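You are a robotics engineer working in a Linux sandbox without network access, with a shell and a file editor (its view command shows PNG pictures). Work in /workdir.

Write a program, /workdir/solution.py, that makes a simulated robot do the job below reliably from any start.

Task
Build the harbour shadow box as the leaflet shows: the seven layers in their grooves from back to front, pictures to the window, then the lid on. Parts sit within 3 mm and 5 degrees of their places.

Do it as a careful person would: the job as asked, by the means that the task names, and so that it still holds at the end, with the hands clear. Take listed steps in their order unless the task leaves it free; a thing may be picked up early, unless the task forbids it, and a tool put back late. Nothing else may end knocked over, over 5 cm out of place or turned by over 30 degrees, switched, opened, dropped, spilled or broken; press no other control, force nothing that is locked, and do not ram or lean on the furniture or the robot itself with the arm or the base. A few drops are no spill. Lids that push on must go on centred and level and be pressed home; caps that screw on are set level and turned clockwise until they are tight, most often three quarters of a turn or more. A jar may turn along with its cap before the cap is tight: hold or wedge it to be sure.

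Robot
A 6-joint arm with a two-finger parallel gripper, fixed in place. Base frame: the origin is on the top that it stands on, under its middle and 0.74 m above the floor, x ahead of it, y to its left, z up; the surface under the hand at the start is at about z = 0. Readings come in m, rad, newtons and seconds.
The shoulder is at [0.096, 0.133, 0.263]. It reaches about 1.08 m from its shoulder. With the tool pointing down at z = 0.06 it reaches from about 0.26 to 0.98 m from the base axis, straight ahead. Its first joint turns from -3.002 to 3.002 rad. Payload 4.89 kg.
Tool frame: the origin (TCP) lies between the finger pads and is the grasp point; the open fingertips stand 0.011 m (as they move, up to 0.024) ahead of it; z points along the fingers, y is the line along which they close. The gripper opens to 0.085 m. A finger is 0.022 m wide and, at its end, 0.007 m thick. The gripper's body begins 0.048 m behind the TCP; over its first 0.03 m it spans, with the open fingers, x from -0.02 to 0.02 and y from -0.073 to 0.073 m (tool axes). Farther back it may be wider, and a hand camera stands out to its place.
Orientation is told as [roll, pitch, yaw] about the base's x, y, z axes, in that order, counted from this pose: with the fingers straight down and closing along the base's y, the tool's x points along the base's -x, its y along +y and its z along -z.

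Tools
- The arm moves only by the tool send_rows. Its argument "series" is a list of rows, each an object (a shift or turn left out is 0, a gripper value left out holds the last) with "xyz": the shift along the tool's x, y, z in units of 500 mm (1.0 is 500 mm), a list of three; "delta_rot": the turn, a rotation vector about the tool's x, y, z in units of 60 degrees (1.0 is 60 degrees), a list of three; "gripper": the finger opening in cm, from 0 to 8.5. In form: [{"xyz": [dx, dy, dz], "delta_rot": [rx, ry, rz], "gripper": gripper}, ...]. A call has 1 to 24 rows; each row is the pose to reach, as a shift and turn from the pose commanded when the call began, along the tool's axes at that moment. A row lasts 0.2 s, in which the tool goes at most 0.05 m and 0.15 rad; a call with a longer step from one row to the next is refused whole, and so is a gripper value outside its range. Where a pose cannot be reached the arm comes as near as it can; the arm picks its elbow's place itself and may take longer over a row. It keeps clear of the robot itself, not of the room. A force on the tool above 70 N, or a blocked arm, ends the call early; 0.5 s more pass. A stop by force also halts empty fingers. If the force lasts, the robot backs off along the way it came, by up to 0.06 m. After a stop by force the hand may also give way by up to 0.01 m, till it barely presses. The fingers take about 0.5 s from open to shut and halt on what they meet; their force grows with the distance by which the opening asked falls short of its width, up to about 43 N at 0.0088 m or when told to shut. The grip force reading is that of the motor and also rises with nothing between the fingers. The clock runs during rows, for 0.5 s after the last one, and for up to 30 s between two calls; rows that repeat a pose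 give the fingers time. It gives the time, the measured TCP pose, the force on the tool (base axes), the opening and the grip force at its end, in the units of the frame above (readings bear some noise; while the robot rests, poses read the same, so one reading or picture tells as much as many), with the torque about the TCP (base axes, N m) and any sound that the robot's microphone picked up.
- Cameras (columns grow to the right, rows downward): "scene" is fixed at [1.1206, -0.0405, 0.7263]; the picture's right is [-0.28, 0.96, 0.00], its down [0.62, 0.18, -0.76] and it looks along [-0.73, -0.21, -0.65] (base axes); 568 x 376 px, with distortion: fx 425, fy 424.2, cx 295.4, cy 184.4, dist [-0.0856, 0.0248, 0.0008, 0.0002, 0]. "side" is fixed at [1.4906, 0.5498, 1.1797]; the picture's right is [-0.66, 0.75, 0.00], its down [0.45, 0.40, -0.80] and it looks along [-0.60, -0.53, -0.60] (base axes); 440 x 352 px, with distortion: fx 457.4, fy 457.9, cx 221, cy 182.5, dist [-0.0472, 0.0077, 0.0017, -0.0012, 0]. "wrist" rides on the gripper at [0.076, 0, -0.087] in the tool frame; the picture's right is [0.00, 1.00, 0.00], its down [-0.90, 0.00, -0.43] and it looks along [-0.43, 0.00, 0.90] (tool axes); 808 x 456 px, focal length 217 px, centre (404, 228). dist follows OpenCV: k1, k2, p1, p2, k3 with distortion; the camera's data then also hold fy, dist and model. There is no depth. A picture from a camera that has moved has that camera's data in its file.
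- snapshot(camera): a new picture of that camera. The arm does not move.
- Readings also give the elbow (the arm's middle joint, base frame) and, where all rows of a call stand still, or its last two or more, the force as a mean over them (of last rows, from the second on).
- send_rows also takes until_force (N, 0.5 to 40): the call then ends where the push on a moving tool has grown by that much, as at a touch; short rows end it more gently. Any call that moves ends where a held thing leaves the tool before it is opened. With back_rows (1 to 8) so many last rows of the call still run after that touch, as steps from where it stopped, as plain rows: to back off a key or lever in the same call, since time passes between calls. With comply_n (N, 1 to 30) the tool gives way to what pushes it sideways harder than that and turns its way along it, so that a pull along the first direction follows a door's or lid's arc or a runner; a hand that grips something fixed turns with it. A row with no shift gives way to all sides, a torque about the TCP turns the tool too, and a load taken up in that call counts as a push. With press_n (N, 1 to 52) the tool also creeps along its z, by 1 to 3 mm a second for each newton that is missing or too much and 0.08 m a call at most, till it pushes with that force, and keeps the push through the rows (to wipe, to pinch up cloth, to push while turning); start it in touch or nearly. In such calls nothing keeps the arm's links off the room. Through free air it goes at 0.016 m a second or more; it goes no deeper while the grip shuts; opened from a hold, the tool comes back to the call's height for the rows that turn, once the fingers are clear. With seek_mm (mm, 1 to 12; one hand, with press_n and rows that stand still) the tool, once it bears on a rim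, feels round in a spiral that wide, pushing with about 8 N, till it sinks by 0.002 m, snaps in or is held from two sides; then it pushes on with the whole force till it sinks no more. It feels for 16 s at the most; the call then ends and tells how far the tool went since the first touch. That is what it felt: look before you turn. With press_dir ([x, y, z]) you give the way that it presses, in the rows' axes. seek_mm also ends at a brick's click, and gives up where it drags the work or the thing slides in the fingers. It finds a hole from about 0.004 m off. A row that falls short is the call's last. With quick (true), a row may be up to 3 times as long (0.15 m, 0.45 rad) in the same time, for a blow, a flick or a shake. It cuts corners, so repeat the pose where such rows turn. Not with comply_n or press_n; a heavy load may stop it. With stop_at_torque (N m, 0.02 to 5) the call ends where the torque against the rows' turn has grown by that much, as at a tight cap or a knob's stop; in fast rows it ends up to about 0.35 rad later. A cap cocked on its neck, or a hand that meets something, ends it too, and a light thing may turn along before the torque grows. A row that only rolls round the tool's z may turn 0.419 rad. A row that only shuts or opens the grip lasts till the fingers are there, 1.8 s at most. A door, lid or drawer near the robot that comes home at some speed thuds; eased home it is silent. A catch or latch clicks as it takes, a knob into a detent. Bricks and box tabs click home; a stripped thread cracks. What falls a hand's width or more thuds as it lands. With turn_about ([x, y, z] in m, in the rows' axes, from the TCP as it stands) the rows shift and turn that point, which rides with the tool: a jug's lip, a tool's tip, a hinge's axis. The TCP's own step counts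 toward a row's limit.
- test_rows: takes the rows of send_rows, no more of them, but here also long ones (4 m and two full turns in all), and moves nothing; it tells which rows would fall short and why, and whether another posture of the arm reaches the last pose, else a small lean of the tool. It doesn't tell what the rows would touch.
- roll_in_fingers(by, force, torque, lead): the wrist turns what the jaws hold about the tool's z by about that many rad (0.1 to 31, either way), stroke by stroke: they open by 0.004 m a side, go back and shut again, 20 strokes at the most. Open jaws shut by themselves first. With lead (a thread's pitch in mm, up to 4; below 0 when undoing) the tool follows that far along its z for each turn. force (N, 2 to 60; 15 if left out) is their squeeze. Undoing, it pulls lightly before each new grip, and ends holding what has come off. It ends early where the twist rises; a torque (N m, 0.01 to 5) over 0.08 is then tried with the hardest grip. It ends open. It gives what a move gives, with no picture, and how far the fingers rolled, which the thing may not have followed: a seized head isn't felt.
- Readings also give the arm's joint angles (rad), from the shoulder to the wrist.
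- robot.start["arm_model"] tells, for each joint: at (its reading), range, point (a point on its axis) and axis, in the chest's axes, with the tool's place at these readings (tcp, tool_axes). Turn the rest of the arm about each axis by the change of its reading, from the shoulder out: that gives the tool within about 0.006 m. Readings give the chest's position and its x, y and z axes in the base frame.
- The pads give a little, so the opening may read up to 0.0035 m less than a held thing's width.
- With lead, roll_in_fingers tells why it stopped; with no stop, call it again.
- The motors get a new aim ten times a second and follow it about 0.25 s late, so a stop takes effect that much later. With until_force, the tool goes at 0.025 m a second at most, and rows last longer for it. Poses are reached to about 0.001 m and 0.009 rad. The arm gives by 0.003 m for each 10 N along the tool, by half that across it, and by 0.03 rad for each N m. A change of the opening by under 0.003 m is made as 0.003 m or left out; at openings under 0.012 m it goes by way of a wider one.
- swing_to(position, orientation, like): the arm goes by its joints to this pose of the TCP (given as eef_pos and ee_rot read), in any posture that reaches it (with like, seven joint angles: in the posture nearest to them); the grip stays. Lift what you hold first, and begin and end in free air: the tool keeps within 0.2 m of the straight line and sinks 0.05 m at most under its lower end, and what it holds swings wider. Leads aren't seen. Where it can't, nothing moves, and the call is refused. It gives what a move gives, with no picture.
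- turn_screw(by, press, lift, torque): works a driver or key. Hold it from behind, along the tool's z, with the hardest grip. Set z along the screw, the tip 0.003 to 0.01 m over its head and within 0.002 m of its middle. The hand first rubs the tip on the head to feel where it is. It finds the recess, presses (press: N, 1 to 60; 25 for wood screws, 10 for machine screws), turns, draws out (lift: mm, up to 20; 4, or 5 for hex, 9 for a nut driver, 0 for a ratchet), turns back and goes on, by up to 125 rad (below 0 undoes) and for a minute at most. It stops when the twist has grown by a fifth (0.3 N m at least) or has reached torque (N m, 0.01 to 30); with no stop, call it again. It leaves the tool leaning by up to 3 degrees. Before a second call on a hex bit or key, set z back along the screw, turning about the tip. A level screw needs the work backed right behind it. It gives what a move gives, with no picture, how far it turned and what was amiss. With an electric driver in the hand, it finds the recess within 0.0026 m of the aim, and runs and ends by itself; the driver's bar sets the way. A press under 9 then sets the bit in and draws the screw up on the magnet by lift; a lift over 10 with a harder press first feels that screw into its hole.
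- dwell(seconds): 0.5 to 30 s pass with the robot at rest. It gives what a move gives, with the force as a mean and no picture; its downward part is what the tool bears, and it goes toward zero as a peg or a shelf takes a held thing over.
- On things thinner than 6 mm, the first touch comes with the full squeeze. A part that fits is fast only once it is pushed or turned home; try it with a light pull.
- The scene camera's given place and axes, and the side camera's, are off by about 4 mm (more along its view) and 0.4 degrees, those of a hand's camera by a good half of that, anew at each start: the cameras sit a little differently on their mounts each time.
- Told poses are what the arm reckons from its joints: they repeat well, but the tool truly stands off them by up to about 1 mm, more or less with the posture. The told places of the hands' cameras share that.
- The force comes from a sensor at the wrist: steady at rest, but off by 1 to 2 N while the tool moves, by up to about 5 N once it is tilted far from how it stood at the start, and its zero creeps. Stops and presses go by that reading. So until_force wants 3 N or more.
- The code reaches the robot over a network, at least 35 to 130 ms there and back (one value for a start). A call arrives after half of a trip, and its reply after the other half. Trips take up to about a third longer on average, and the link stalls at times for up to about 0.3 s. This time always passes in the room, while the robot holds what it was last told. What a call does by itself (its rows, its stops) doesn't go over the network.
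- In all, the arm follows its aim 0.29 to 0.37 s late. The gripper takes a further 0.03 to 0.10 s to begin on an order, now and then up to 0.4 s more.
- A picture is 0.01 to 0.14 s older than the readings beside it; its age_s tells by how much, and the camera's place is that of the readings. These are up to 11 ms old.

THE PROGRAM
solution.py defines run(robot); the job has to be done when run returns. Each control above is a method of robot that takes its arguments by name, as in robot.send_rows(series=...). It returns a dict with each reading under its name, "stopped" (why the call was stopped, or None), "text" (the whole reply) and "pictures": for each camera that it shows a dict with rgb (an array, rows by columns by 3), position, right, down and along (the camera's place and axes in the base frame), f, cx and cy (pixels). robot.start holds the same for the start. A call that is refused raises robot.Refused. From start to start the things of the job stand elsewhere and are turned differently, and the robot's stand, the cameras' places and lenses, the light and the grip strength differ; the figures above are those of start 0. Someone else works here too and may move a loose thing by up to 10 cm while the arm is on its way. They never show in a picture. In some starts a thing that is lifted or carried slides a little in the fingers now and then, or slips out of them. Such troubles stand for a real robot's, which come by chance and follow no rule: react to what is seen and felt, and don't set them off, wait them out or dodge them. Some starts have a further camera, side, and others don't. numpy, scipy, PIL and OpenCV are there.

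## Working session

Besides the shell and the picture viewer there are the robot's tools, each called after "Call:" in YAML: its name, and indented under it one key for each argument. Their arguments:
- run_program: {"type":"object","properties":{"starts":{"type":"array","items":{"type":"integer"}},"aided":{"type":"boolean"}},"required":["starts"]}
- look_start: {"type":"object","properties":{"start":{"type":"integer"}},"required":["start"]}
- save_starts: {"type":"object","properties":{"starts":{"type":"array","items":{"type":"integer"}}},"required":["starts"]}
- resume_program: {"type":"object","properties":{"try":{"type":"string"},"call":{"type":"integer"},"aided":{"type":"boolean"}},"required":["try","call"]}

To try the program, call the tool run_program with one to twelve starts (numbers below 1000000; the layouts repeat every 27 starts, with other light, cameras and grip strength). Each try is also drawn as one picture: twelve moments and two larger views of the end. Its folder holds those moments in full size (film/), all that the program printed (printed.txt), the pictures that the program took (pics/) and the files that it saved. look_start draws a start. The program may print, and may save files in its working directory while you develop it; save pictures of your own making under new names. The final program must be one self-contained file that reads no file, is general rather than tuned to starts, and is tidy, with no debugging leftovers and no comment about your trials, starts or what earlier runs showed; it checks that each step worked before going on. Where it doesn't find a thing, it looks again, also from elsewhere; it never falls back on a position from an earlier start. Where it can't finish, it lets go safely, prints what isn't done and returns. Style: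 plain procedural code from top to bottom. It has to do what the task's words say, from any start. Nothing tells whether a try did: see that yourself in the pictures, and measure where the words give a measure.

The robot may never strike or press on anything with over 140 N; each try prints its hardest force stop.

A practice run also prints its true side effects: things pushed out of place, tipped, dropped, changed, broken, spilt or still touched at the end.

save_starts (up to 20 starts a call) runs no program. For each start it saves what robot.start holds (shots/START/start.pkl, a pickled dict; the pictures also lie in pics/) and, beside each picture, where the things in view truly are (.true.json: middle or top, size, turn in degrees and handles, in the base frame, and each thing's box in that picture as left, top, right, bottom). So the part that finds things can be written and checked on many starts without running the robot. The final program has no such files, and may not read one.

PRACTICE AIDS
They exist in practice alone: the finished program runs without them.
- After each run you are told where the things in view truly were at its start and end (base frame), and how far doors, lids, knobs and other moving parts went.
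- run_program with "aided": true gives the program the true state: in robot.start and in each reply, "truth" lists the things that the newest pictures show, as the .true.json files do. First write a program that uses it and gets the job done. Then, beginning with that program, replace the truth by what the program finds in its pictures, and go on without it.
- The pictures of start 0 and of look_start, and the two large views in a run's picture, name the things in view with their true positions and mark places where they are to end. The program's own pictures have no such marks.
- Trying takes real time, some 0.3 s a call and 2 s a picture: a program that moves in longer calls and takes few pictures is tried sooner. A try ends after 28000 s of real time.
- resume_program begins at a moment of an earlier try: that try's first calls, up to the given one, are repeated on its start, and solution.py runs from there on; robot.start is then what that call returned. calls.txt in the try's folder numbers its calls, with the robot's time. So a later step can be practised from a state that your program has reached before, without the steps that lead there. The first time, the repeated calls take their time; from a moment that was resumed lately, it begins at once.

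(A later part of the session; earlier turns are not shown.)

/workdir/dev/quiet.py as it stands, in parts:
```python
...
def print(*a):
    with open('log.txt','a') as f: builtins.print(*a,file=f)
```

```bash
cd /workdir && sed -n 800,1190p solution.py
```

```text
    before, now = (np.log(cv2.GaussianBlur(rgb, (0, 0), 0.7) + 12)
                   for rgb in (read(first.rgb, pixels), view.rgb.astype(np.float32)))
    before += np.median((now - before)[view.free > 0], axis=0)
    change = now - np.clip(now, cv2.erode(before, None), cv2.dilate(before, None))
    shade = change.mean(axis=2, keepdims=True)
    news = np.clip((np.linalg.norm(change - 0.75 * shade, axis=2) - 0.03) / 0.07, 0, 1)
    known = ~changed_by_work(job, name, view)
    return np.dstack([known, known * news]).astype(np.float32)


def share_new(views, maps, points):
    """The share of the views' evidence that says that something new is at these groups of points."""
    known, new = np.moveaxis(sum(read(image, project(view, points)) for view, image in zip(views, maps)).mean(axis=-2), -1, 0)
    return new / (known + 0.5)


def frame_is_new(views, maps, name, places, axes, margin):
    """For each pose: how far the layer's frame there would be new, and what lies beside it would not."""
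    lines, outward = layer_edges(name)
    frame, beside = (spread(lines + aside * outward[:, None], 5, 0.1).reshape(-1, 3) for aside in (-0.005, margin))
    own, other = (share_new(views, maps, places[:, None] + points @ axes.transpose(0, 2, 1)) for points in (frame, beside))
    return own - 0.7 * other


def best_of_each_kind(places, axes, scores, count, alike):
    """The indices of the best poses, with only so many of those that are alike."""
    kept = []
    for k in np.argsort(-scores):
        near = (np.linalg.norm(places[kept] - places[k], axis=1) < 0.02) & (np.abs((axes[kept] * axes[k]).sum(1)).min(1) > 0.9)
        kept += [k] * int(near.sum() < alike)
        if len(kept) == count:
            break
    return kept


def with_edges_at(view, mask):
    widened = cv2.dilate(mask.astype(np.uint8), np.ones((5, 5)))
    return SimpleNamespace(**{**vars(view), "slopes": view.slopes * widened[..., None]})


def search_news(job, name, views, maps):
    """Poses at which the layer would explain what is new in the views."""
    chance, count = np.random.default_rng(), 30000
    views = [with_edges_at(view, changes[..., 1] > 0.3) for view, changes in zip(views, maps)]
    spots = np.concatenate([plane_grid(job.mat[0], MAT_HALF[0] + 0.15, height, 0.008).reshape(-1, 3)
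                            for height in np.arange(0.002, 0.2, 0.008)])
    weight = share_new(views, maps, spots[:, None]).astype(float) ** 4 + 1e-15
    angles = chance.uniform(0, 2 * np.pi, (count, 3)) * (chance.random((count, 3)) < [1, 1, 0.4])
    axes = Rotation.from_euler("ZXY", angles).as_matrix()
    on_frame = chance.choice(spread(layer_edges(name)[0][:4], 20).reshape(-1, 3), count)
    places = chance.choice(spots, count, p=weight / weight.sum()) - (axes @ on_frame[..., None])[..., 0]
    for keep, size, by_edges in ((3000, 0.014, 0), (1200, 0.009, 1), (600, 0.005, 2), (300, 0.003, 3), (300, 0.0015, 3)):
        soft = softened(views, 400 * size), [cv2.GaussianBlur(image, (0, 0), 200 * size) for image in maps]

        def score(places, axes):
            lines = places[:, None, None] + layer_edges(name)[0] @ axes.transpose(0, 2, 1)[:, None]
            sunk = np.maximum(-lines[..., 2].min(axis=(1, 2)) - size, 0)
            edges = by_edges and by_edges * outline_score(soft[0], lines, count=6)
            return frame_is_new(*soft, name, places, axes, 0.003 + size) + edges - 10 * sunk

        scores = score(places, axes)
        best = best_of_each_kind(places, axes, scores, keep, 8)
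        places, axes, scores = places[best], axes[best], scores[best]
        for _ in range(24):
            flips = chance.choice(FLIPS, len(places), p=(0.82, 0.06, 0.06, 0.06))
            tried = (places + chance.normal(0, 0.6 * size, places.shape),
                     turn(chance.normal(0, 10 * size, places.shape)) @ axes @ flips)
            results = score(*tried)
            better = results > scores
            places[better], axes[better], scores[better] = tried[0][better], tried[1][better], results[better]
    return [(places[k], axes[k]) for k in best_of_each_kind(places, axes, scores, 16, 1)]


def facing_evidence(job, name, views, layer):
    """Positive where the colours say that the layer's picture looks the way that this pose has it."""
    evidence = 0.0
    for side, colour in zip((1, -1), face_colours(job, views, layer, LAYER_LINES, surroundings(job, name))):
        if colour is not None:
            bare, painted = colour_gap(colour, BARE_BACK, 0), colour_gap(colour, PAINTS[name], 0)
            evidence += np.clip(side * (bare - painted), -0.15, 0.15) - max(min(bare, painted) - 0.2, 0)
    return evidence


def disc_evidence(job, views, layer):
    """The same for the sun layer, going by the orange disc that lies above the middle of its picture."""
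    above, below = (face_colours(job, views, layer, np.array([[(-0.005, 0, z), (0.005, 0, z)]]), surroundings(job, "sun"))
                    for z in (0.022, -0.022))
    return sum(0.15 - abs(min(np.log(upper[0] / upper[2] * lower[2] / lower[0]), 0.3) - expected)
               for upper, lower, expected in zip(above, below, (0.3, 0)) if upper is not None and lower is not None)


def fit_fallen(job, name, views, maps, guess, reaches):
    """Fits a layer to the views, and scores its edges, its newness, its colours and whether it rests on something."""
    layer, share = fit_pose(views, guess, partial(layer_model, name=name), [0.006] * 3 + [0.1] * 3, reaches,
                            [BASE_PLATE, *case_walls(job)])
    gap = gaps_to(placed(layer, spread(LAYER_LINES, 20, 0)), surroundings(job, name)).min()
    new = frame_is_new(views, maps, name, layer[0][None], layer[1][None], 0.004)[0]
    facing = disc_evidence(job, views, layer) if name == "sun" else facing_evidence(job, name, views, layer)
    middle = placed(layer, 0.7 * spread(LAYER_LINES, 10).reshape(-1, 3))
    overlap = sum(np.mean(gap_to(middle, layer_box(seat, GROOVE_PITCH)) < 0) for seat in seated_layers(job))
    score = (2 * share + 2 * min(new, 0.2) + 0.5 * new + facing - 30 * max(abs(gap) - 0.005, 0) - 1.5 * overlap
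             + (layer[1] * job.last_known[1]).sum(axis=0) @ [0.05, 0, 0.02])
    return SimpleNamespace(pose=layer, share=share, score=score)


def best_fallen(job, name, views, maps, guesses):
    """The best fit, also among those that are a bar's width or less aside from a good one, or turned round or over."""
    def best(fits, poses, reaches):
        fresh = [fit_fallen(job, name, views, maps, pose, reaches) for pose in poses]
        return sorted(fits + fresh, key=lambda fit: -fit.score)[:3]

    fits = best([], guesses + search_news(job, name, views, maps), (6, 4, 2.5, 1.5))
    fits = best(fits, [(placed(fit.pose, [x, 0, z]), fit.pose[1]) for fit in fits[:2]
                       for x, z in product((-0.011, 0, 0.011), (-0.012, 0, 0.012)) if x or z], (4, 2.5, 1.5))
    fits = best(fits, [nudged(fits[0].pose, np.array([x, 0, z, 0, np.pi / 2, 0]))
                       for x, z in product((-0.019, 0, 0.019), repeat=2)], (6, 4, 2.5, 1.5))
    fits = best(fits, [(fit.pose[0], fit.pose[1] @ flip) for fit in fits for flip in FLIPS[1:]], (4, 2.5, 1.5))
    for _ in range(2):
        fits = best(fits, [nudged(fits[0].pose, sign * step) for sign in (1, -1) for step in SMALL_STEPS], (2.5, 2, 1.5))
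    return fits[0]


def look_near(job, corners):
    """Close views from four sides of a thing with these corners."""
    x, y, _ = placed(inverse(job.mat), corners.mean(axis=0))
    across = np.clip(y, 0.06 - MAT_HALF[1], MAT_HALF[1]) + np.array([-0.085, 0.085])
    return look_over(job, job.mat, (x - 0.02, x + 0.08), across, max(CLEAR_HEIGHT + 0.01, corners[:, 2].max() + 0.07))


def find_fallen(job, name, views):
    """The pose of a layer that has left its stand, or None. The views are from the places of the first views."""
    maps = [changes_in(job, name, view, first) for view, first in zip(views, job.first_views)]
    views = [with_edges_at(view, changes[..., 1] > 0.4 * changes[..., 0] - 0.1) for view, changes in zip(views, maps)]
    fit = best_fallen(job, name, views, maps, [job.last_known])
    for _ in range(2):
        looked_at = fit.pose
        fit = best_fallen(job, name, views + look_near(job, placed(looked_at, LAYER_LINES[:, 0])), maps, [looked_at])
        if fit.share > 0.5 and np.linalg.norm(fit.pose[0] - looked_at[0]) < 0.06:
            return fit.pose
    return None


def find_fallen_lid(job, views):
    """The pose of the lid however it lies, or None. The views are from the places of the first views."""
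    maps = [changes_in(job, "lid", view, first) for view, first in zip(views, job.first_views)]
    guesses = [(place + axes[:, 1] * side * LID_TOP / 4, axes @ turn([-side * np.pi / 2, 0, 0]))
               for place, axes in search_news(job, "lid", views, maps) for side in (1, -1)]
    return find_lid(job, views, guesses)


# ---------------------------------------------------------------- the layers

def grip_on_layer(job):
    """The tool's pose in the axes of a layer that it holds, with the camera on the robot's side of the case."""
    axes = FINGERS_DOWN if job.case[1][0, 0] > 0 else turn(UP * np.pi) @ FINGERS_DOWN
    return UP * (LAYER_HEIGHT / 2 + FINGERTIPS - GRIP_DEPTH), axes


def holds_layer(job):
    return 0.001 < job.reply["gripper_width"] < 0.0031


def look_at_layer(job, name):
    """The pose of a standing layer from two close views; None where it doesn't stand upright in its place."""
    layer = job.layers[name]
    top = placed(layer, UP * LAYER_HEIGHT / 2)
    axes = tool_axes(wrist_yaw(layer[1] @ grip_on_layer(job)[1]))
    views = [look_from(job, top + axes @ [-0.055, side, -0.107], axes)
             for side in sorted((-0.06, 0.06), key=lambda side: side * (top - job.aim[0]) @ axes[:, 1])]
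    layer, share = fit_pose(views, layer, standing_model, [0.004, 0.004, 0.001, 0.03, 0.003, 0.02], (7, 3, 1.5), obstacles(job))
    front, back = face_colours(job, views, layer)
    return layer if share > 0.55 and paint_gap(front, back, name) < 0.55 and is_standing(job, layer) else None


def is_standing(job, layer):
    foot = layer[0][2] - LAYER_HEIGHT / 2 - (job.case[0][2] - CASE_HEIGHT)
    return layer[1][2, 2] > 0.998 and abs(foot) < 0.003


def locate_layer(job, name):
    """Looks where the layer last stood, then all over the mat and round it."""
    layer = look_at_layer(job, name) if name in job.layers else None
    for _ in range(3):
        if layer is None:
            views = [look_from(job, *first.tool) for first in job.first_views]
            job.layers = find_standing_layers(job, views, job.todo[:-1])
            layer = name in job.layers and look_at_layer(job, name) or find_fallen(job, name, views)
    if layer is None:
        raise GiveUp(f"the {name} layer was not found")
    job.last_known = layer
    return layer


def take_layer(job, layer):
    """Grips a standing layer by its top bar and lifts it out of its stand."""
    job.held = grip_on_layer(job)
    grasp = chained(layer, job.held)
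    grasp = grasp[0], tool_axes(wrist_yaw(grasp[1]))
    if move(job, *way_to(job, raised(grasp, GRIP_DEPTH + 0.012), CLEAR_HEIGHT), grip=0.025):
        return False
    if move(job, grasp, until_force=5):
        return False
    set_grip(job, 0)
    if not holds_layer(job):
        return False
    job.taken_from = layer
    return not move(job, raised(grasp, 0.02), step=0.01) and holds_layer(job)


def over_case(job, spot, bottom, swing=0.0):
    """The tool's pose that has the held layer at this place in the case, its bottom edge this far above the rim."""
    return chained(chained(job.case, (np.array([*spot, bottom + LAYER_HEIGHT / 2]), turn(UP * swing))), job.held)


def slide_in_fingers(job, name):
    """Shows the held layer to the scene camera. Gives its pose in the axes of the pose that it should have."""
    x, y, _ = placed(inverse(job.case), job.scene_pose[0])
    facing = np.arctan2(-x, y)
    shown = over_case(job, (0, 0), 0.03, (facing + np.pi / 2) % np.pi - np.pi / 2)
    if not holds_layer(job) or move(job, *way_to(job, shown, shown[0][2]), step=0.035, rests=1):
        return ORIGIN
    view = snapshot(job, "scene")
    view.pose = job.scene_pose
    tips, (place, axes) = placed(tool_pose(job), UP * FINGERTIPS), chained(tool_pose(job), inverse(job.held))
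    for rolls, most, cell in (([0], 0.012, 0.0007), (np.arange(-0.6, 0.61, 0.04), 0.075, 0.0015)):
        fits = []
        for rolled in (axes @ turn([0, roll, 0]) for roll in rolls):
            shift = best_shift(view, placed((place, rolled), layer_edges(name)[0]), axes[:, [0, 2, 1]], most, cell)
            fits.append(fit_pose([view], (place + shift, rolled), partial(layer_model, name=name),
                                 [0.003, 0.0003, 0.003, 0.002, 0.03, 0.002], (4, 2.5, 1.5)))
        seen, share = max(fits, key=lambda fit: fit[1] * (gap_to(tips, layer_box(fit[0], 0.01)) < 0))
        if share > 0.52:
            return chained(inverse((place, axes)), seen)
    return ORIGIN


def lower_into_groove(job, entry, spot):
    """Dips the layer into the opening askew, where it has room, squares it up and lowers it into its groove."""
    by_wall = abs(spot[1]) > 2.5 * GROOVE_PITCH
    release = over_case(job, spot, SEATED_TOP - LAYER_HEIGHT + GRIP_DEPTH + (0.010 if by_wall else 0.004))
    trouble = (move(job, over_case(job, entry, 0.018, ENTRY_SWING))
               or move(job, over_case(job, entry, -0.0035, ENTRY_SWING), until_force=3.5)
               or move(job, over_case(job, spot, -0.0035), step=0.003, turn_step=0.05)
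               or move(job, release, until_force=8))
    return job.aim[0][2] < release[0][2] + (0.07 if trouble == "slip" else 0.015)


def insert_layer(job, name, groove):
    """Carries the held layer to its groove. Gives whether it went down into it, or slipped from the fingers before."""
    for attempt, aside in enumerate(((0, 0), (0, 0), (0.002, 0.001), (-0.002, -0.001), (0.002, -0.001), (-0.002, 0.001))):
        spot = np.add(aside, [0, (groove - 3) * GROOVE_PITCH])
        entry = np.clip(spot, -0.02, 0.02)
        if attempt and holds_layer(job):
            grip_anew(job, upright_on_rim(job, job.held)[0])
        slide = slide_in_fingers(job, name)
        (along, _, up), roll, leeway = slide[0], slide[1][2, 0], 2 if attempt else 1
        if abs(along) > 0.03 or abs(up) > 0.004 * leeway or abs(roll) > 0.025 * leeway:
            job.held = chained(inverse(slide), job.held)
            continue
        if abs(along) > 0.0025:
            job.held = job.held[0] - [along, 0, 0], job.held[1]
        hover = over_case(job, entry, 0.018, ENTRY_SWING)
        if not holds_layer(job) or move(job, *way_to(job, hover, hover[0][2]), rests=1) == "slip":
            return False
        if case_has_shifted(job, snapshot(job)):
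            continue
        if lower_into_groove(job, entry, spot):
            return True
    raise GiveUp("a layer would not go into its groove")


def is_seated(job, name, groove):
    """Whether the layer's painted top edge shows at the height of a seated one all along its groove."""
    y = (groove - 3) * GROOVE_PITCH
    axes = job.case[1] @ grip_on_layer(job)[1]
    view = look_from(job, placed(job.case, [0, y - 0.04, 0.075]) - 0.05 * axes[:, 0], axes)
    if case_has_shifted(job, view):
        return is_seated(job, name, groove)
    shares = []
    for aside in np.arange(-0.0015, 0.0016, 0.0005):
        edge = placed(job.case, [[x, y + aside, SEATED_TOP] for x in np.linspace(-0.066, 0.066, 30)])
        edge = edge[in_sight(view, edge)]
        own, behind = (read(view.rgb, project(view, edge - back * job.case[1][:, 1])) / job.wood for back in (0, 0.0025))
        painted = [colour_gap(colour, PAINTS[name], 0) < 0.3 for colour in own]
        shares.append(np.mean(painted & (np.linalg.norm(own - behind, axis=1) > 0.2)))
    return max(shares) > 0.7


def seat_of(job, groove):
    return chained(job.case, (np.array([0, (groove - 3) * GROOVE_PITCH, SEATED_TOP - LAYER_HEIGHT / 2]), np.eye(3)))


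def seated_layers(job):
    return [seat_of(job, groove) for groove, name in enumerate(PAINTS) if name not in job.todo]


def install_layer(job, name, groove):
    """Takes the layer from wherever it is, as often as it takes to get it seated."""
    job.last_known = job.taken_from = job.homes.get(name, seat_of(job, groove))
    tried = []
    for _ in range(10):
        layer = locate_layer(job, name)
        in_groove = np.linalg.norm(layer[0] - seat_of(job, groove)[0]) < 0.005
        if not in_groove and (take_layer(job, layer) if is_standing(job, layer) else take_fallen(job, name, layer, tried)):
            in_groove = insert_layer(job, name, groove)
            job.last_known = chained(job.aim, inverse(job.held))
        set_grip(job, 0.012 if in_groove else AJAR)
        if in_groove and is_seated(job, name, groove):
            return
    raise GiveUp(f"the {name} layer could not be put in")


# ---------------------------------------------------------------- layers that have fallen

def case_walls(job):
    walls = [np.vstack([outer, inner - UP * CASE_HEIGHT]) for outer, inner in zip(RIM_LINES[:4], RIM_LINES[4:])]
    return [(placed(job.case, (wall.max(0) + wall.min(0)) / 2), job.case[1], np.ptp(wall, axis=0) / 2) for wall in walls]


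def surroundings(job, name):
    """Boxes for all that the hand has to keep off while it takes up the named part."""
    wall = placed(job.leaflet, [0, LEAFLET_HEIGHT / 2, 0]), turn(UP * yaw_of(job.leaflet[1]))
    boxes = [BASE_PLATE, (-UP, np.eye(3), np.array([3, 3, 1])),
             (*at_height(job.mat, 0), np.array([*MAT_HALF + 0.005, MAT_THICKNESS])),
             (*raised(job.case, -CASE_HEIGHT), np.array([CASE_LENGTH / 2 + 0.008, CASE_DEPTH / 2 + 0.008, 0.008])),
             (placed(job.leaflet, -0.1 * UP), job.leaflet[1], np.array([LEAFLET_WIDTH / 2, LEAFLET_HEIGHT / 2, 0.1])),
             (placed(wall, [0, 0.52, 0]), wall[1], np.array([3, 0.5, 3])), *case_walls(job)]
    boxes += [layer_box(seat) for seat in seated_layers(job)]
    boxes += [layer_box(layer, 0.008) for other, layer in job.layers.items() if other != name and other in job.todo]
    boxes += [(at_height(home, MAT_THICKNESS + STAND_SIZE[2] / 2)[0], turn(UP * yaw_of(home[1])), STAND_SIZE / 2)
              for home in job.homes.values()]
    if job.lid and name != "lid":
        boxes += [(*raised(job.lid, -LID_TOP / 2), np.array([CASE_LENGTH, CASE_DEPTH, LID_TOP]) / 2),
                  (*job.lid, np.array([0.012, 0.012, KNOB_HEIGHT]))]
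    return boxes


def gaps_to(points, boxes):
    return np.min([gap_to(points, box) for box in boxes], axis=0)


def hand_room(tools, boxes, opening=AJAR):
    """The least gaps that the fingers and the rest of the hand have to the boxes, over these poses of the tool."""
    points = np.vstack([FINGER_POINTS, HAND_BALLS[:, :3]])
    points[:, 1] += np.clip(points[:, 1] / AJAR, -0.5, 0.5) * (opening - AJAR)
    gaps = gaps_to(np.array([placed(tool, points) for tool in tools]), boxes)
    return gaps[:, :len(FINGER_POINTS)].min(), (gaps[:, len(FINGER_POINTS):] - HAND_BALLS[:, 3]).min()


def tool_at(tips, closing, pointing):
    return tips - FINGERTIPS * pointing, np.stack([np.cross(closing, pointing), closing, pointing], axis=1)


def bar_middles(name):
    """Points on the middle lines of the bars that frame a layer's opening, each with the direction across its bar."""
    lines, outward = layer_edges(name)
    for line, across in zip(lines[4:], outward[4:]):
        length = np.linalg.norm(line[1] - line[0])
        width = np.abs(across) @ [LAYER_WIDTH / 2, 0, LAYER_HEIGHT / 2] + line[0] @ across
        for spot in spread(line, int((length - 0.013) / 0.01), 0.012 / length):
            yield spot - across * width / 2, across


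def bar_grips(name, layer):
    """Grips on a frame's bar by its two cut edges, one finger dipping into the opening."""
    upper = np.array([0, np.sign(layer[1][2, 1]), 0])
    for (spot, across), lean, dip, flip in product(bar_middles(name), np.radians(np.arange(-56, 57, 8)), (0.007, 0.002), (1, -1)):
        if dip > 0.005 or abs(lean) < 0.15:
            closing = flip * across
            pointing = turn(closing * lean) @ -upper
            lowest = np.sign(lean) * np.cross(closing, pointing) * np.sign(np.cross(closing, pointing) @ -upper * lean)
            slope = abs(np.tan(lean)) + 1e-6
            wetted = min(dip / slope, 0.022 / cos(lean) - dip * slope) + dip * slope
            along_bar = unit(lowest - upper * (lowest @ upper))
            corner = spot + upper * (LAYER_THICKNESS / 2 - dip) + along_bar * (wetted / 2 - dip * slope)
            held = tool_at(corner - 0.011 * lowest, closing, pointing)
            yield SimpleNamespace(by_bar=True, held=held, path=[chained(layer, held)], ajar=False, opening=AJAR,
                                  finger_room=0.001 if dip > 0.005 else -0.001, cost=1.0 + 0.4 * abs(lean) + 0.3 * (dip < 0.005))


def face_grips(layer):
    """Grips on the faces at the top edge or a side edge. Where the hand has no room along the layer, it comes at
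    a tilt, and on the path its lower finger raises the layer about a hinge edge until it lies along the fingers."""
    upper = np.array([0, np.sign(layer[1][2, 1]), 0])
    middles = LAYER_LINES.mean(axis=1)
    lowest = placed(layer, middles)[:, 2].argmin()
    pad = np.array([(x, 0, FINGERTIPS - back) for x in (-0.011, 0, 0.011) for back in np.arange(0, 0.03, 0.001)])
    flat = abs(layer[1][2, 1]) > 0.9
    for edge, slant, overlap, flip in product((1, 2, 3), np.radians(np.arange(-60, 61, 15)), (0.014, 0.01), (1, -1)):
        hinge = (edge + 2) % 4 if flat else lowest
        pointing = turn(upper * slant) @ -LAYER_OUTWARD[edge]
```

```bash
cd /workdir && sed -n 1190,1576p solution.py
```

```text
        pointing = turn(upper * slant) @ -LAYER_OUTWARD[edge]
        if pointing[2] > 0.01:
            continue
        for spot in spread(LAYER_LINES[edge], 9, 0.14):
            held = tool_at(spot + pointing * overlap, flip * upper, pointing)
            covered = placed(held, pad)
            spans = (covered[gap_to(covered, layer_box(ORIGIN)) < 0] - spot) @ LAYER_OUTWARD[hinge]
            for tilt in np.radians(np.arange(0, 51 if hinge != edge else 1, 10)):
                axis = np.cross(upper, LAYER_OUTWARD[hinge]) * tilt
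                low, high = np.tan(tilt) * np.array([spans.min(), spans.max()])
                if high - low > AJAR - 0.007:
                    break
                ajar = tilt > 0 and not flat
                aside, stays = (low, AJAR / 2 - 0.001) if ajar else (max((low + high) / 2, low + 0.01 * tilt), 0)
                path = []
                for share in (0, 0.1, 0.5, 1) if tilt else (0,):
                    edge_spot = middles[hinge] + turn(axis * share) @ (spot - middles[hinge])
                    offset = held[0] - spot + upper * (aside * (1 - share) + stays - 0.003 * (ajar and not share))
                    path.append(chained(layer, (edge_spot + turn(axis) @ offset, turn(axis) @ held[1])))
                cost = (1.5 * (edge != 2) + 0.3 * (tilt > 0) + 1.2 * tilt + 0.6 * abs(slant) + 0.3 * (overlap < 0.012)
                        + 4 * np.linalg.norm(spot - middles[edge]) + 0.1 * (held[1][0, 0] > 0) + 1.5 * (held[1][2, 0] < -0.9))
                for opening in (AJAR,) if tilt else (AJAR, AJAR / 2):
                    yield SimpleNamespace(by_bar=False, held=held, path=path, ajar=ajar, opening=opening,
                                          finger_room=0.001, cost=cost + 0.4 * (opening < AJAR))


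def outward_case(job):
    """The case's pose, turned if need be so that its length points away from the robot."""
    return job.case[0], job.case[1] @ turn(UP * np.pi * (job.case[1][0, 0] < 0))


def flat_on_rim(job, held):
    """The tool's pose that lays a layer held by a bar on the case's rim, its top edge jutting out."""
    upper = -np.sign(held[1][1, 2])
    axes = turn(UP * -0.58) @ np.array([[-upper, 0, 0], [0, 0, 1], [0, upper, 0]])
    return chained(chained(outward_case(job), (np.array([0.025, 0.034, LAYER_THICKNESS / 2]), axes)), held)


def upright_on_rim(job, held):
    """The tool's poses that stand a layer held by its faces across the case's rim, the handiest first.
    Those that have it leaning are for grips with which the wrist would otherwise come to its stop."""
    poses = []
    for lean in (0, 0.33, -0.33):
        turns = [turn(UP * side * swing) @ turn([lean, 0, 0]) for side in (1, -1) for swing in np.linspace(0.95, np.pi - 0.95, 5)]
        poses += sorted((chained(chained(job.case, (axes[:, 2] * LAYER_HEIGHT / 2, axes)), held) for axes in turns),
                        key=lambda pose: abs(wrist_yaw(pose[1]) - 0.2))
    return poses


def walk_to_top(held):
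    """The tool's way, in a layer's axes, from a grip on its faces to the middle of its top edge."""
    closing = np.array([0, np.sign(held[1][1, 1]), 0])
    x, _, z = placed(held, UP * FINGERTIPS)
    corner = np.array([np.sign(x) * (LAYER_WIDTH / 2 - 0.02), 0, LAYER_HEIGHT / 2 - 0.02])
    path = [backed(held, -0.008), tool_at(corner, closing, unit(-UP - [np.sign(x), 0, 0])),
            tool_at(UP * (LAYER_HEIGHT / 2 - GRIP_DEPTH), closing, -UP)]
    return path if LAYER_WIDTH / 2 - abs(x) < LAYER_HEIGHT / 2 - z else path[2:]


def backed(tool, distance):
    return tool[0] - distance * tool[1][:, 2], tool[1]


def way_round(start, end, pivot=np.zeros(3)):
    """Up, across by way of fingers down, and down again; on high the tool turns about the pivot, given in its axes."""
    first, last = (tool_axes(wrist_yaw(pose[1])) for pose in (start, end))
    turns = [start[1], turn(turn_between(start[1], first) / 2) @ start[1], first,
             tool_axes((wrist_yaw(first) + wrist_yaw(last)) / 2), last, turn(turn_between(last, end[1]) / 2) @ last, end[1]]
    places = np.linspace(placed(start, pivot), placed(end, pivot), len(turns)) * [1, 1, 0] + UP * TURNING_HEIGHT
    return [(place - axes @ pivot, axes) for place, axes in zip(places, turns)] + [end]


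def arm_is_clear(job, tool, boxes, held=None):
    """Whether elbow and wrist keep off the surroundings, and a held layer keeps off the arm."""
    joints = joint_places(job, tool)
    links = spread(np.array([joints[[1, 3]], joints[[3, 4]]]), 8).reshape(-1, 3)
    return (joints[3, 0] > ELBOW_LIMIT and gaps_to(np.vstack([joints[4:6], links[8:]]), boxes).min() > 0.06
            and (held is None or gap_to(links, layer_box(chained(tool, inverse(held)))).min() > 0.085))


def can_carry(job, grip, reach, boxes):
    """Whether the arm can bring a layer with this grip to its rest on the rim and go on from there."""
    carry = [grip.path[-1]] + way_round(grip.path[-1], grip.rest, inverse(grip.held)[0])
    onward = [nudged(grip.rest, np.array([0, 0, 0, 0, 0, roll])) for roll in (0.2, -0.2)]
    if not grip.by_bar:
        onward += [chained(chained(grip.rest, inverse(grip.held)), tool) for tool in walk_to_top(grip.held)]
    return (hand_room(onward, boxes)[1] > 0.003 and all(arm_is_clear(job, tool, boxes, grip.held) for tool in carry[::-1])
            and in_reach(job, *reach, *carry, *onward))


def are_alike(pose, other):
    return np.linalg.norm(pose[0] - other[0]) < 0.015 and (pose[1] * other[1]).sum() > 2.98


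def free_grips(name, layer, boxes, tried):
    """The grips for which the hand has room, the easiest first; those near one that was tried come later."""
    grips = []
    for grip in (*bar_grips(name, layer), *face_grips(layer)):
        grasp = grip.path[0]
        if grasp[1][2, 2] > 0.1 or not -3.6 < wrist_yaw(grasp[1]) < 1.85:
            continue
        grip.start = backed(grasp, 0.035)
        fingers, hand = hand_room([backed(grasp, back) for back in (0.02, 0.01, 0)] + [grip.start], boxes, grip.opening)
        if fingers > grip.finger_room and hand > 0.002:
            descent = [raised(grip.start, height) for height in np.arange(0.015, 0.12, 0.015)]
            hand = min(hand, hand_room([grasp], [layer_box(layer)])[1], *hand_room(descent, boxes + [layer_box(layer)]),
                       hand_room(grip.path[-1:], boxes, grip.opening)[1])
            grip.cost += 60 * max(0.012 - hand, 0) + 60 * max(0.004 - fingers, 0)
            grip.cost += 0.6 * sum(np.linalg.norm(grasp[0] - place) < 0.025 for place in tried)
            grips += [grip] * int(hand > 0.002)
    return sorted(grips, key=lambda grip: grip.cost)


def plan_grip(job, name, layer, tried):
    """The easiest grip with which the arm can reach the layer and carry it, or None."""
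    boxes, ruled_out = surroundings(job, name), []
    for grip in free_grips(name, layer, boxes, tried):
        if any(are_alike(grip.path[0], other) for other in ruled_out):
            continue
        reach = way_round(job.aim, grip.start) + grip.path[:1]
        if all(arm_is_clear(job, tool, boxes) for tool in reach[:3:-1]) and in_reach(job, *reach, grip.path[-1]):
            for grip.rest in [flat_on_rim(job, grip.held)] if grip.by_bar else upright_on_rim(job, grip.held):
                if can_carry(job, grip, reach, boxes):
                    return grip
        ruled_out.append(grip.path[0])
    return None


def way_clear(job, name, held, rises):
    """The rise and level shift after which a held layer can be lifted straight up with the least brushing against things."""
    outline = placed(chained(job.aim, inverse(held)), spread(LAYER_LINES, 30, 0).reshape(-1, 3))
    boxes = surroundings(job, name)
    near = [box for box in boxes if gap_to(outline[:, None] + UP * np.arange(0, 0.15, 0.03)[:, None], box).min() < 0.08]

    def gaps_after(steps):
        return np.array([gap_to(outline + np.array(steps)[:, None], box).min(axis=1) for box in near])

    def brushing(shift):
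        aside = [UP * shift[2] * share for share in (0.5, 1)] + [shift * [share, share, 1] for share in np.linspace(0.15, 1, 7)]
        upward = [shift + UP * lift for lift in np.arange(0.01, 0.13, 0.01)]
        room = np.array(hand_room([(job.aim[0] + step, job.aim[1]) for step in aside + upward], boxes, 0.01))
        closer = np.hstack([at_first - gaps_after(aside), 0.004 - gaps_after(upward)])
        return (np.maximum(closer, 0).sum() + 40 * np.maximum(closer - 0.006, 0).sum()
                + 10 * np.maximum(0.002 - room, 0).sum() + 0.2 * np.linalg.norm(shift[:2]))

    at_first = np.minimum(gaps_after([np.zeros(3)]) + 0.004, 0.004)
    return min(np.concatenate([plane_grid((0, 0), 0.048, rise, 0.008).reshape(-1, 3) for rise in rises]), key=brushing)


def lift_clear(job, name, held):
    """Draws the held layer out from among things and lifts it. Where it catches, it goes on from there another way."""
    for rises in ((0.006, 0.02, 0.035), (0.02,), (0.0,), (0.02,)):
        shift = way_clear(job, name, held, rises)
        clear = job.aim[0] + shift, job.aim[1]
        trouble = move(job, raised(job.aim, shift[2]), clear, raised(clear, 0.05), until_force=6)
        if trouble != "touch":
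            return not trouble
    return False


def take_up(job, name, grip):
    """Takes a fallen layer with this grip and brings it over the case's rim."""
    if move(job, *way_round(job.aim, grip.start), grip=grip.opening, step=0.03, turn_step=0.1):
        return False
    move(job, backed(grip.path[0], -0.005 * (grip.finger_room < 0)), until_force=3.5)
    short = (grip.path[0][0] - job.aim[0]) @ job.aim[1][:, 2]
    if short > 0.006:
        return False
    if move(job, *grip.path[1:], **({"until_force": 4} if grip.ajar else {"grip": 0, "step": 0.02})):
        return False
    if grip.by_bar:
        grip.held = backed(grip.held, short)
    move(job, grip=0, rests=8, comply_n=3)
    job.aim, width = tool_pose(job), job.reply["gripper_width"]
    if not (0.007 < width < 0.017 if grip.by_bar else 0.001 < width < 0.006):
        return False
    if not lift_clear(job, name, grip.held):
        return False
    carry = way_round(job.aim, raised(grip.rest, 0.03), inverse(grip.held)[0])
    return not move(job, *carry, step=0.03, turn_step=0.1) and job.reply["gripper_width"] > 0.001


def back_off(job, opening):
    """Opens the fingers a little, draws them back and brings the hand upright above everything."""
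    set_grip(job, opening)
    out = backed(job.aim, 0.03)
    move(job, out, step=0.015)
    move(job, *way_round(out, (at_height(out, TURNING_HEIGHT)[0], tool_axes(wrist_yaw(out[1]))))[:3], step=0.03)


def grip_anew(job, rest):
    """Stands the layer on the case's rim, which levels it, and slides the loosened fingers to the middle of its top edge."""
    walk, layer = walk_to_top(job.held), chained(rest, inverse(job.held))
    if (move(job, *way_to(job, raised(rest, 0.03), rest[0][2] + 0.03), step=0.02) != "slip"
            and move(job, raised(rest, -0.004), until_force=5) != "slip"):
        set_grip(job, 0.006)
        move(job, *(chained(layer, tool) for tool in walk), step=0.01, turn_step=0.08)
        set_grip(job, 0)
        job.held = walk[-1]


def take_fallen(job, name, layer, tried):
    """Gets a fallen layer into the usual grip, and gives whether it has. One that can only be taken by a bar
    is laid on the case's rim instead, where the fingers can get at its faces the next time."""
    grip = plan_grip(job, name, layer, tried)
    if grip is None:
        return False
    if take_up(job, name, grip):
        job.held = grip.held
        if grip.by_bar:
            move(job, raised(grip.rest, -0.004), until_force=3.5)
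        else:
            grip_anew(job, grip.rest)
            if holds_layer(job):
                return True
    else:
        tried.append(grip.path[0][0])
    job.last_known = chained(job.aim, inverse(grip.held))
    back_off(job, grip.opening)
    return False


# ---------------------------------------------------------------- the lid

def holds_lid(job):
    return 0.015 < job.reply["gripper_width"] < 0.03


def is_level(lid):
    return lid[1][2, 2] > 0.97


def look_at_lid(job, lid):
    """The lid's pose from close views; None where it isn't there."""
    outward = np.arctan2(lid[0][1], lid[0][0])
    yaw = (yaw_of(lid[1]) - outward + np.pi / 2) % np.pi - np.pi / 2 + outward
    spots = [lid[0] + turn(UP * yaw) @ [0.07, side, 0] for side in (-0.03, 0.03)]
    if is_level(lid):
        height = max(CLEAR_HEIGHT, lid[0][2] + 0.08)
        views = [look_from(job, *at_height((spot, tool_axes(yaw, LID_LEANS[0])), height)) for spot in spots]
    else:
        views = look_near(job, placed(lid, LID_LINES[:, 0]))
    boxes = obstacles(job) if lid[0][2] < job.case[0][2] - 0.02 else []
    lid, share = fit_pose(views, lid, lid_model, [0.004, 0.004, 0.003, 0.02, 0.02, 0.03], (6, 3, 1.5), boxes)
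    return lid if share > 0.7 and looks_like_lid(views, lid, boxes) else None


def locate_lid(job):
    """Looks where the lid last lay, then all over the mat and round it."""
    lid = job.lid and look_at_lid(job, job.lid)
    for _ in range(3):
        if lid is None:
            guess = find_fallen_lid(job, [look_from(job, *first.tool) for first in job.first_views])
            lid = guess and look_at_lid(job, guess)
    if lid is None:
        raise GiveUp("the lid was not found")
    return lid


def way_out(job, lid, tool):
    """The shortest level shift that takes the lid from under the robot's base plate and keeps it off the case."""
    outline = placed(lid, spread(LID_LINES, 12, 0).reshape(-1, 3))
    shifts = plane_grid((0, 0), 0.2, 0.0, 0.01).reshape(-1, 3)
    room = min(0.02, gap_to(outline, case_box(job.case)).min() - 0.001)
    for shift in shifts[np.argsort(np.linalg.norm(shifts, axis=1))]:
        swept = outline + np.linspace(0, 1, 12)[:, None, None] * shift
        if gap_to(swept[-1] * [1, 1, 0] + UP * BASE_PLATE[0][2], BASE_PLATE).min() > 0.009 and (
                np.linalg.norm(shift) < 0.005 or
                gap_to(swept, case_box(job.case)).min() > room
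                and elbow_is_clear(job, at_height((tool[0] + shift, tool[1]), CLEAR_HEIGHT + 0.02))
                and in_reach(job, (tool[0] + shift, tool[1]))):
            return shift
    raise GiveUp("the lid cannot be got from under the robot's base")


def way_to_case(job, start, lid, held):
    """The lid's seat on the case, and the tool's way from the start to just above it."""
    flip = turn(UP * np.pi * (lid[1][:, 0] @ job.case[1][:, 0] < 0))
    seat = chained(job.case, (UP * (LID_TOP - LID_PLUG), flip))
    hover = raised(chained(seat, held), 0.03)
    if is_level(lid):
        return seat, [at_height(start, max(start[0][2], hover[0][2])), hover]
    return seat, [chained(at_height(pose, TURNING_HEIGHT + 0.02), held) for pose in (lid, (lid[0], seat[1]), seat)] + [hover]


def plan_lid_grip(job, lid):
    """The tool's pose for a grip on the knob with which the arm can take the lid to the case, the hand clear of everything."""
    boxes = surroundings(job, "lid")
    outward = turn(UP * np.pi * (lid[1][0, 0] < 0))
    for swing, lean in product(LID_SWINGS, LID_LEANS):
        axes = outward @ tool_axes(swing, lean)
        held = UP * (0.004 + 0.011 * abs(sin(lean))) - FINGERTIPS * axes[:, 2], axes
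        grasp = chained(lid, held)
        way = [raised((grasp[0] + 0.035 * lid[1][:, 2], grasp[1]), height) for height in (0.11, 0.07, 0.03, 0)] + [grasp]
        onward = way_to_case(job, grasp, lid, held)[1]
        if (grasp[1][2, 2] < -0.6 and min(hand_room(way, boxes, LID_OPENING)) > 0.004
                and all(elbow_is_clear(job, tool) for tool in way[::2] + onward[1:])
                and in_reach(job, *way, raised(grasp, -0.005), *onward, raised(onward[-1], -0.04))):
            return grasp
    raise GiveUp("the lid lies where the hand cannot get at it")


def take_lid(job, lid):
    """Grips the lid by its knob and lifts it."""
    grasp = plan_lid_grip(job, lid)
    if move(job, *way_to(job, (grasp[0] + 0.035 * lid[1][:, 2], grasp[1]), CLEAR_HEIGHT), grip=LID_OPENING, step=0.03):
        return False
    move(job, grasp, until_force=6)
    set_grip(job, 0)
    if not holds_lid(job):
        return False
    job.held, job.taken_from = chained(inverse(lid), tool_pose(job)), lid
    lifted = raised(grasp, 0.03)
    return not move(job, lifted, (lifted[0] + way_out(job, lid, lifted), grasp[1]), step=0.012, until_force=12)


def set_lid_on_case(job):
    """Lowers the held lid into the opening and presses it home."""
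    held = job.held
    seat, way = way_to_case(job, job.aim, chained(job.aim, inverse(held)), held)
    if move(job, *way, step=0.03, turn_step=0.1, rests=1) or not holds_lid(job):
        return
    view = snapshot(job)
    lid, share = fit_pose([view], chained(tool_pose(job), inverse(held)), lid_model,
                          [0.003, 0.001, 0.003, 0.002, 0.004, 0.02], (8, 4, 1.5))
    seen = chained(inverse(lid), tool_pose(job))
    if share > 0.4:
        held = seen
    home = chained(seat, held)
    if move(job, raised(home, 0.012), step=0.02):
        return
    move(job, raised(home, -0.008), until_force=10)
    job.lid = seat


def lid_is_on(job):
    corners = placed(inverse(job.case), placed(job.lid, LID_LINES[:, 0]))
    misses = np.abs(corners) - [CASE_LENGTH / 2, CASE_DEPTH / 2, LID_TOP - LID_PLUG]
    return np.abs(misses).max() < 0.0028


def install_lid(job):
    """Takes the lid from wherever it is, as often as it takes to get it on."""
    job.lid = locate_lid(job)
    for _ in range(6):
        if take_lid(job, job.lid):
            set_lid_on_case(job)
        set_grip(job, LID_OPENING)
        job.lid = locate_lid(job)
        if lid_is_on(job):
            return
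    raise GiveUp("the lid could not be put on")


# ---------------------------------------------------------------- the job

def let_go_safely(job):
    """Sets a held layer back into its stand, feeling for the slot, or the lid back where it was, and opens the fingers."""
    if job.reply["gripper_width"] < 0.001 or job.reply["grip_force"] < 10:
        return
    rest = chained(job.taken_from, job.held)
    if np.linalg.norm(rest[0] - job.aim[0]) > 0.04:
        move(job, *way_to(job, raised(rest, 0.17), rest[0][2] + 0.17), step=0.03)
    for aside in sorted(np.linspace(-0.004, 0.004, 11), key=abs):
        spot, above = (rest[0] + aside * job.taken_from[1][:, 1], rest[1]), raised(job.aim, 0.004)
        move(job, above, at_height(spot, above[0][2]), step=0.01)
        move(job, spot, until_force=4)
        if job.aim[0][2] < rest[0][2] + 0.005:
            break
    set_grip(job, job.reply["gripper_width"] + 0.02)


def run(robot):
    job = SimpleNamespace(robot=robot, reply=robot.start, mount=np.zeros(6), searches=0, todo=[*PAINTS, "lid"])
    job.aim = tool_pose(job)
    try:
        set_grip(job, AJAR)
        find_parts(job, find_case(job))
        for groove, name in enumerate(PAINTS):
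            install_layer(job, name, groove)
            job.todo.remove(name)
        install_lid(job)
        print("The shadow box is built.")
    except (GiveUp, robot.Refused, ValueError) as trouble:
        let_go_safely(job)
        print(f"Stopped: {trouble}. Not done: {', '.join(job.todo)}.")
    move(job, at_height(job.aim, max(job.aim[0][2], LOOK_HEIGHT)))
```

```bash
cd /workdir && ls runs | tail -30; ls runs/*047* | head -40
```

```text
044_start76
044_start77
044_start78
044_start79
044_start80
044_start81
044_start82
044_start83
045_start84
045_start85
045_start86
045_start87
045_start88
045_start89
046_start89
046_start90
046_start91
046_start92
047_start133
047_start134
047_start135
047_start136
047_start137
047_start138
047_start139
047_start140
047_start141
047_start142
047_start143
047_start144
runs/047_start133:
calls.txt
film
film.png
pics
printed.txt
solution.py

runs/047_start134:
calls.txt
film
film.png
pics
printed.txt
solution.py

runs/047_start135:
calls.txt
film
film.png
pics
printed.txt
solution.py

runs/047_start136:
calls.txt
film
film.png
pics
printed.txt
solution.py

runs/047_start137:
calls.txt
film
film.png
pics
printed.txt
solution.py
```

```bash
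cd /workdir && head -70 runs/047_start133/calls.txt | cut -c1-170; for s in 133 134 138 140 141 143; do echo "== $s"; cat runs/047_start$s/printed.txt; cmp solution.py runs/047_start$s/solution.py; ls runs/047_start$s/pics | grep -c png; ls runs/047_start$s/pics | grep -c 'scene.png'; done
```

```text
1 1.7 s send_rows
2 1.8 s snapshot
3 3.7 s send_rows
4 3.8 s snapshot
5 5.8 s send_rows
6 5.8 s snapshot
7 8.0 s send_rows
8 8.1 s snapshot
9 10.1 s send_rows
10 10.2 s snapshot
11 15.9 s send_rows
12 16.0 s snapshot
13 19.6 s send_rows
14 19.6 s snapshot
15 23.2 s send_rows
16 23.3 s snapshot
17 26.9 s send_rows
18 27.0 s snapshot
19 30.2 s send_rows
20 30.4 s snapshot
21 32.3 s send_rows
22 32.4 s snapshot
23 34.6 s send_rows
24 34.7 s snapshot
25 36.5 s send_rows
26 36.6 s snapshot
27 38.8 s send_rows
28 38.9 s snapshot
29 40.9 s send_rows
30 41.0 s snapshot
31 43.0 s send_rows
32 43.1 s snapshot
33 45.1 s send_rows
34 45.2 s snapshot
35 47.4 s send_rows
36 47.5 s snapshot
37 55.7 s snapshot
38 60.3 s send_rows
39 60.4 s snapshot
40 62.1 s send_rows
41 62.2 s snapshot
42 64.0 s send_rows
43 66.0 s send_rows
44 67.6 s send_rows
45 68.8 s send_rows
46 72.5 s send_rows
47 72.6 s snapshot
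48 75.8 s send_rows
49 75.9 s snapshot
50 76.9 s send_rows
51 78.5 s send_rows
52 80.7 s send_rows
53 85.0 s send_rows
54 86.6 s send_rows
55 88.1 s send_rows
56 88.2 s snapshot
57 90.4 s send_rows
58 90.5 s snapshot
59 92.1 s send_rows
60 92.2 s snapshot
61 94.0 s send_rows
62 96.0 s send_rows
63 97.6 s send_rows
64 98.7 s send_rows
65 102.5 s send_rows
66 102.6 s snapshot
67 105.8 s send_rows
68 105.9 s snapshot
69 106.9 s send_rows
70 108.5 s send_rows
== 133
The shadow box is built.
62
10
== 134
The shadow box is built.
68
10
== 138
The shadow box is built.
66
11
== 140
The shadow box is built.
64
10
== 141
The shadow box is built.
95
10
== 143
The shadow box is built.
64
10
```

```bash
cd /workdir && for s in 133 134 135 136 137 138 139 140 141 142 143 144; do echo "== $s"; ls runs/047_start$s/pics | grep png | sed 's/.png//' | awk -F_ '{printf "%s", substr($2,1,1)=="s" ? "S" : "w"}'; echo; done; ls runs/047_start134/pics | head -20; ls runs/047_start134/film
```

```text
== 133
SSwSwwwwwwwwwwwwwwwwwSwwSwwwwSwwwwSwwwwSwwwwSwwwwSwwwwSwwwwwww
== 134
SSwSwwwwwwwwwwwwwwwwwSwwSwwwwSwwwwwwwwwwSwwwwSwwwwSwwwwSwwwwSwwwwwww
== 135
SSwSwwwwwwwwwwwwwwwwwSwwSwwwwSwwwwSwwwwSwwwwSwwwwSwwwwSwwwwwww
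== 136
SSwSwwwwwwwwwwwwwwwwwSwwSwwwwSwwwwSwwwwSwwwwSwwwwSwwwwSwwwwwww
== 137
SSwSwwwwwwwwwwwwwwwwwSwwSwwwwSwwwwSwwwwSwwwwSwwwwSwwwwSwwwwwww
== 138
SSwSwwwwwwwwwwwwwwwwwSwwSwwwwSwSwwwwSwwwwwwSwwwwSwwwwSwwwwSwwwwwww
== 139
SSwSwwwwwwwwwwwwwwwwwSwwSwwwwSwwwwSwwwwSwwwwSwwwwSwwwwSwwwwwww
== 140
SSwSwwwwwwwwwwwwwwwwwSwwwwSwwwwSwwwwSwwwwSwwwwSwwwwSwwwwSwwwwwww
== 141
SSwSwwwwwwwwwwwwwwwwwSwwSwwwwwwwwwwwwwwwwwwwwwSwwwwSwwwwSwwwwSwwwwSwwwwSwwwwwwwwwwwwwwwwwwwwwww
== 142
SSwSwwwwwwwwwwwwwwwwwSwwSwwwwSwwwwSwwwwSwwwwSwwwwSwwwwSwwwwwww
== 143
SSwSwwwwwwwwwwwwwwwwwSwwSwwwwSwwwwSwwwwSwwwwSwwwwSwwwwwwSwwwwwww
== 144
SSwSwwwwwwwwwwwwwwwwwSwwSwwwwSwwwwSwwwwSwwwwSwwwwSwwwwSwwwwwww
000_scene.json
000_scene.png
000_side.json
000_side.png
000_wrist.json
000_wrist.png
002_scene.json
002_scene.png
004_wrist.json
004_wrist.png
007_wrist.json
007_wrist.png
009_wrist.json
009_wrist.png
011_wrist.json
011_wrist.png
014_wrist.json
014_wrist.png
016_wrist.json
016_wrist.png
00_0s.png
01_26s.png
02_45s.png
03_74s.png
04_97s.png
05_109s.png
06_136s.png
07_162s.png
08_198s.png
09_241s.png
10_272s.png
11_326s.png
```

```bash
cd /workdir && cat > dev/sheet.py <<'EOF'
import sys, glob, os
from PIL import Image, ImageDraw
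def sheet(folder, lo, hi, out, cols=4, w=480):
    files = sorted(glob.glob(folder + "/pics/*.png"))[lo:hi]
    h = int(w * 456 / 808) + 40
    rows = (len(files) + cols - 1) // cols
    im = Image.new("RGB", (cols * w, rows * h), "white")
    d = ImageDraw.Draw(im)
    for k, f in enumerate(files):
        p = Image.open(f).convert("RGB"); p.thumbnail((w, h - 14))
        im.paste(p, ((k % cols) * w, (k // cols) * h + 14))
        d.text(((k % cols) * w + 2, (k // cols) * h + 1), os.path.basename(f), fill="black")
    im.save(out)
sheet(sys.argv[1], int(sys.argv[2]), int(sys.argv[3]), sys.argv[4])
EOF
python3 dev/sheet.py runs/047_start134 29 41 v/s134.png
python3 dev/sheet.py runs/047_start138 26 42 v/s138.png
python3 dev/sheet.py runs/047_start140 22 28 v/s140.png
python3 dev/sheet.py runs/047_start141 25 47 v/s141a.png
python3 dev/sheet.py runs/047_start141 72 95 v/s141b.png
python3 dev/sheet.py runs/047_start143 49 58 v/s143.png
for s in 134 138 140 143; do echo "== $s"; python3 - <<EOF
import re
L=[l.split() for l in open("runs/047_start$s/calls.txt")]
print("".join("|" if l[3]=="snapshot" else "t" if l[3]=="test_rows" else "m" for l in L if len(l)>3))
EOF
done; python3 - <<EOF
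for s in (133,141):
    L=[l.split() for l in open(f"runs/047_start{s}/calls.txt")]
    print(s,"".join("|" if l[3]=="snapshot" else "t" if l[3]=="test_rows" else "m" for l in L if len(l)>3))
EOF
```

```text
== 134
m|m|m|m|m|m|m|m|m|m|m|m|m|m|m|m|m|m||m|m|mmmmm|m|mmmmmm|m|m|mmmmm|m|mmmmmm|m|m|mmmmmm|m|mmmmmm|m|mmmmmm|m|mmmmm|m|mmmmmm|m|m|mmmmm|m|mmmmmm|m|m|mmmmm|m|mmmmmm|m|m|mmmmm|m|mmmmmm|m|m|mmmmm|m|mmmmmm|m|m|tmmmmm|mmmm|m|m
== 138
m|m|m|m|m|m|m|m|m|m|m|m|m|m|m|m|m|m||m|m|mmmmm|m|mmmmmm|m|m|mmmmm|m|mmmmmmmm|m|mmmmmm|m|m|mmmmm|m|mmmmmm|m|m|mmmmmm|m|mmmmm|m|mmmmmm|m|m|mmmmm|m|mmmmmm|m|m|mmmmm|m|mmmmmm|m|m|mmmmm|m|mmmmmm|m|m|tmmmmm|mmmm|m|m
== 140
m|m|m|m|m|m|m|m|m|m|m|m|m|m|m|m|m|m||m|m|mmmmmm|m|mmmmm|m|mmmmmm|m|m|mmmmm|m|mmmmmm|m|m|mmmmm|m|mmmmmm|m|m|mmmmm|m|mmmmmm|m|m|mmmmm|m|mmmmmm|m|m|mmmmm|m|mmmmmm|m|m|mmmmm|m|mmmmmm|m|m|tmmmtmm|mmmm|m|m
== 143
m|m|m|m|m|m|m|m|m|m|m|m|m|m|m|m|m|m||m|m|mmmmm|m|mmmmmm|m|m|mmmmm|m|mmmmmm|m|m|mmmmm|m|mmmmmm|m|m|mmmmm|m|mmmmmm|m|m|mmmmm|m|mmmmmm|m|m|mmmmm|m|mmmmmm|m|m|mmmmmm|m|mmmmm|m|mmmmmm|m|m|tmmmmm|mmmm|m|m
133 m|m|m|m|m|m|m|m|m|m|m|m|m|m|m|m|m|m||m|m|mmmmm|m|mmmmmm|m|m|mmmmm|m|mmmmmm|m|m|mmmmm|m|mmmmmm|m|m|mmmmm|m|mmmmmm|m|m|mmmmm|m|mmmmmm|m|m|mmmmm|m|mmmmmm|m|m|mmmmm|m|mmmmmm|m|m|tmmmmm|mmmm|m|m
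141 m|m|m|m|m|m|m|m|m|m|m|m|m|m|m|m|m|m||m|m|mmmmm|m|mmmmmm|m|m|mmmmmmm|m|m|m|m|m|m|m|m|m|m|m|m|m|m|m|m|ttmmmmmmmmmmm|m|mmmmmm|m|m|mmmmm|m|mmmmmm|m|m|mmmmm|m|mmmmmm|m|m|mmmmm|m|mmmmmm|m|m|mmmmm|m|mmmmmm|m|m|mmmmm|m|mmmmmm|m|m|tmmmmm|m|tmmmtmm|mmmm|m|m|m|m|m|m|m|m|m|m|m|m|tmmmmm|mmmm|m|m
```

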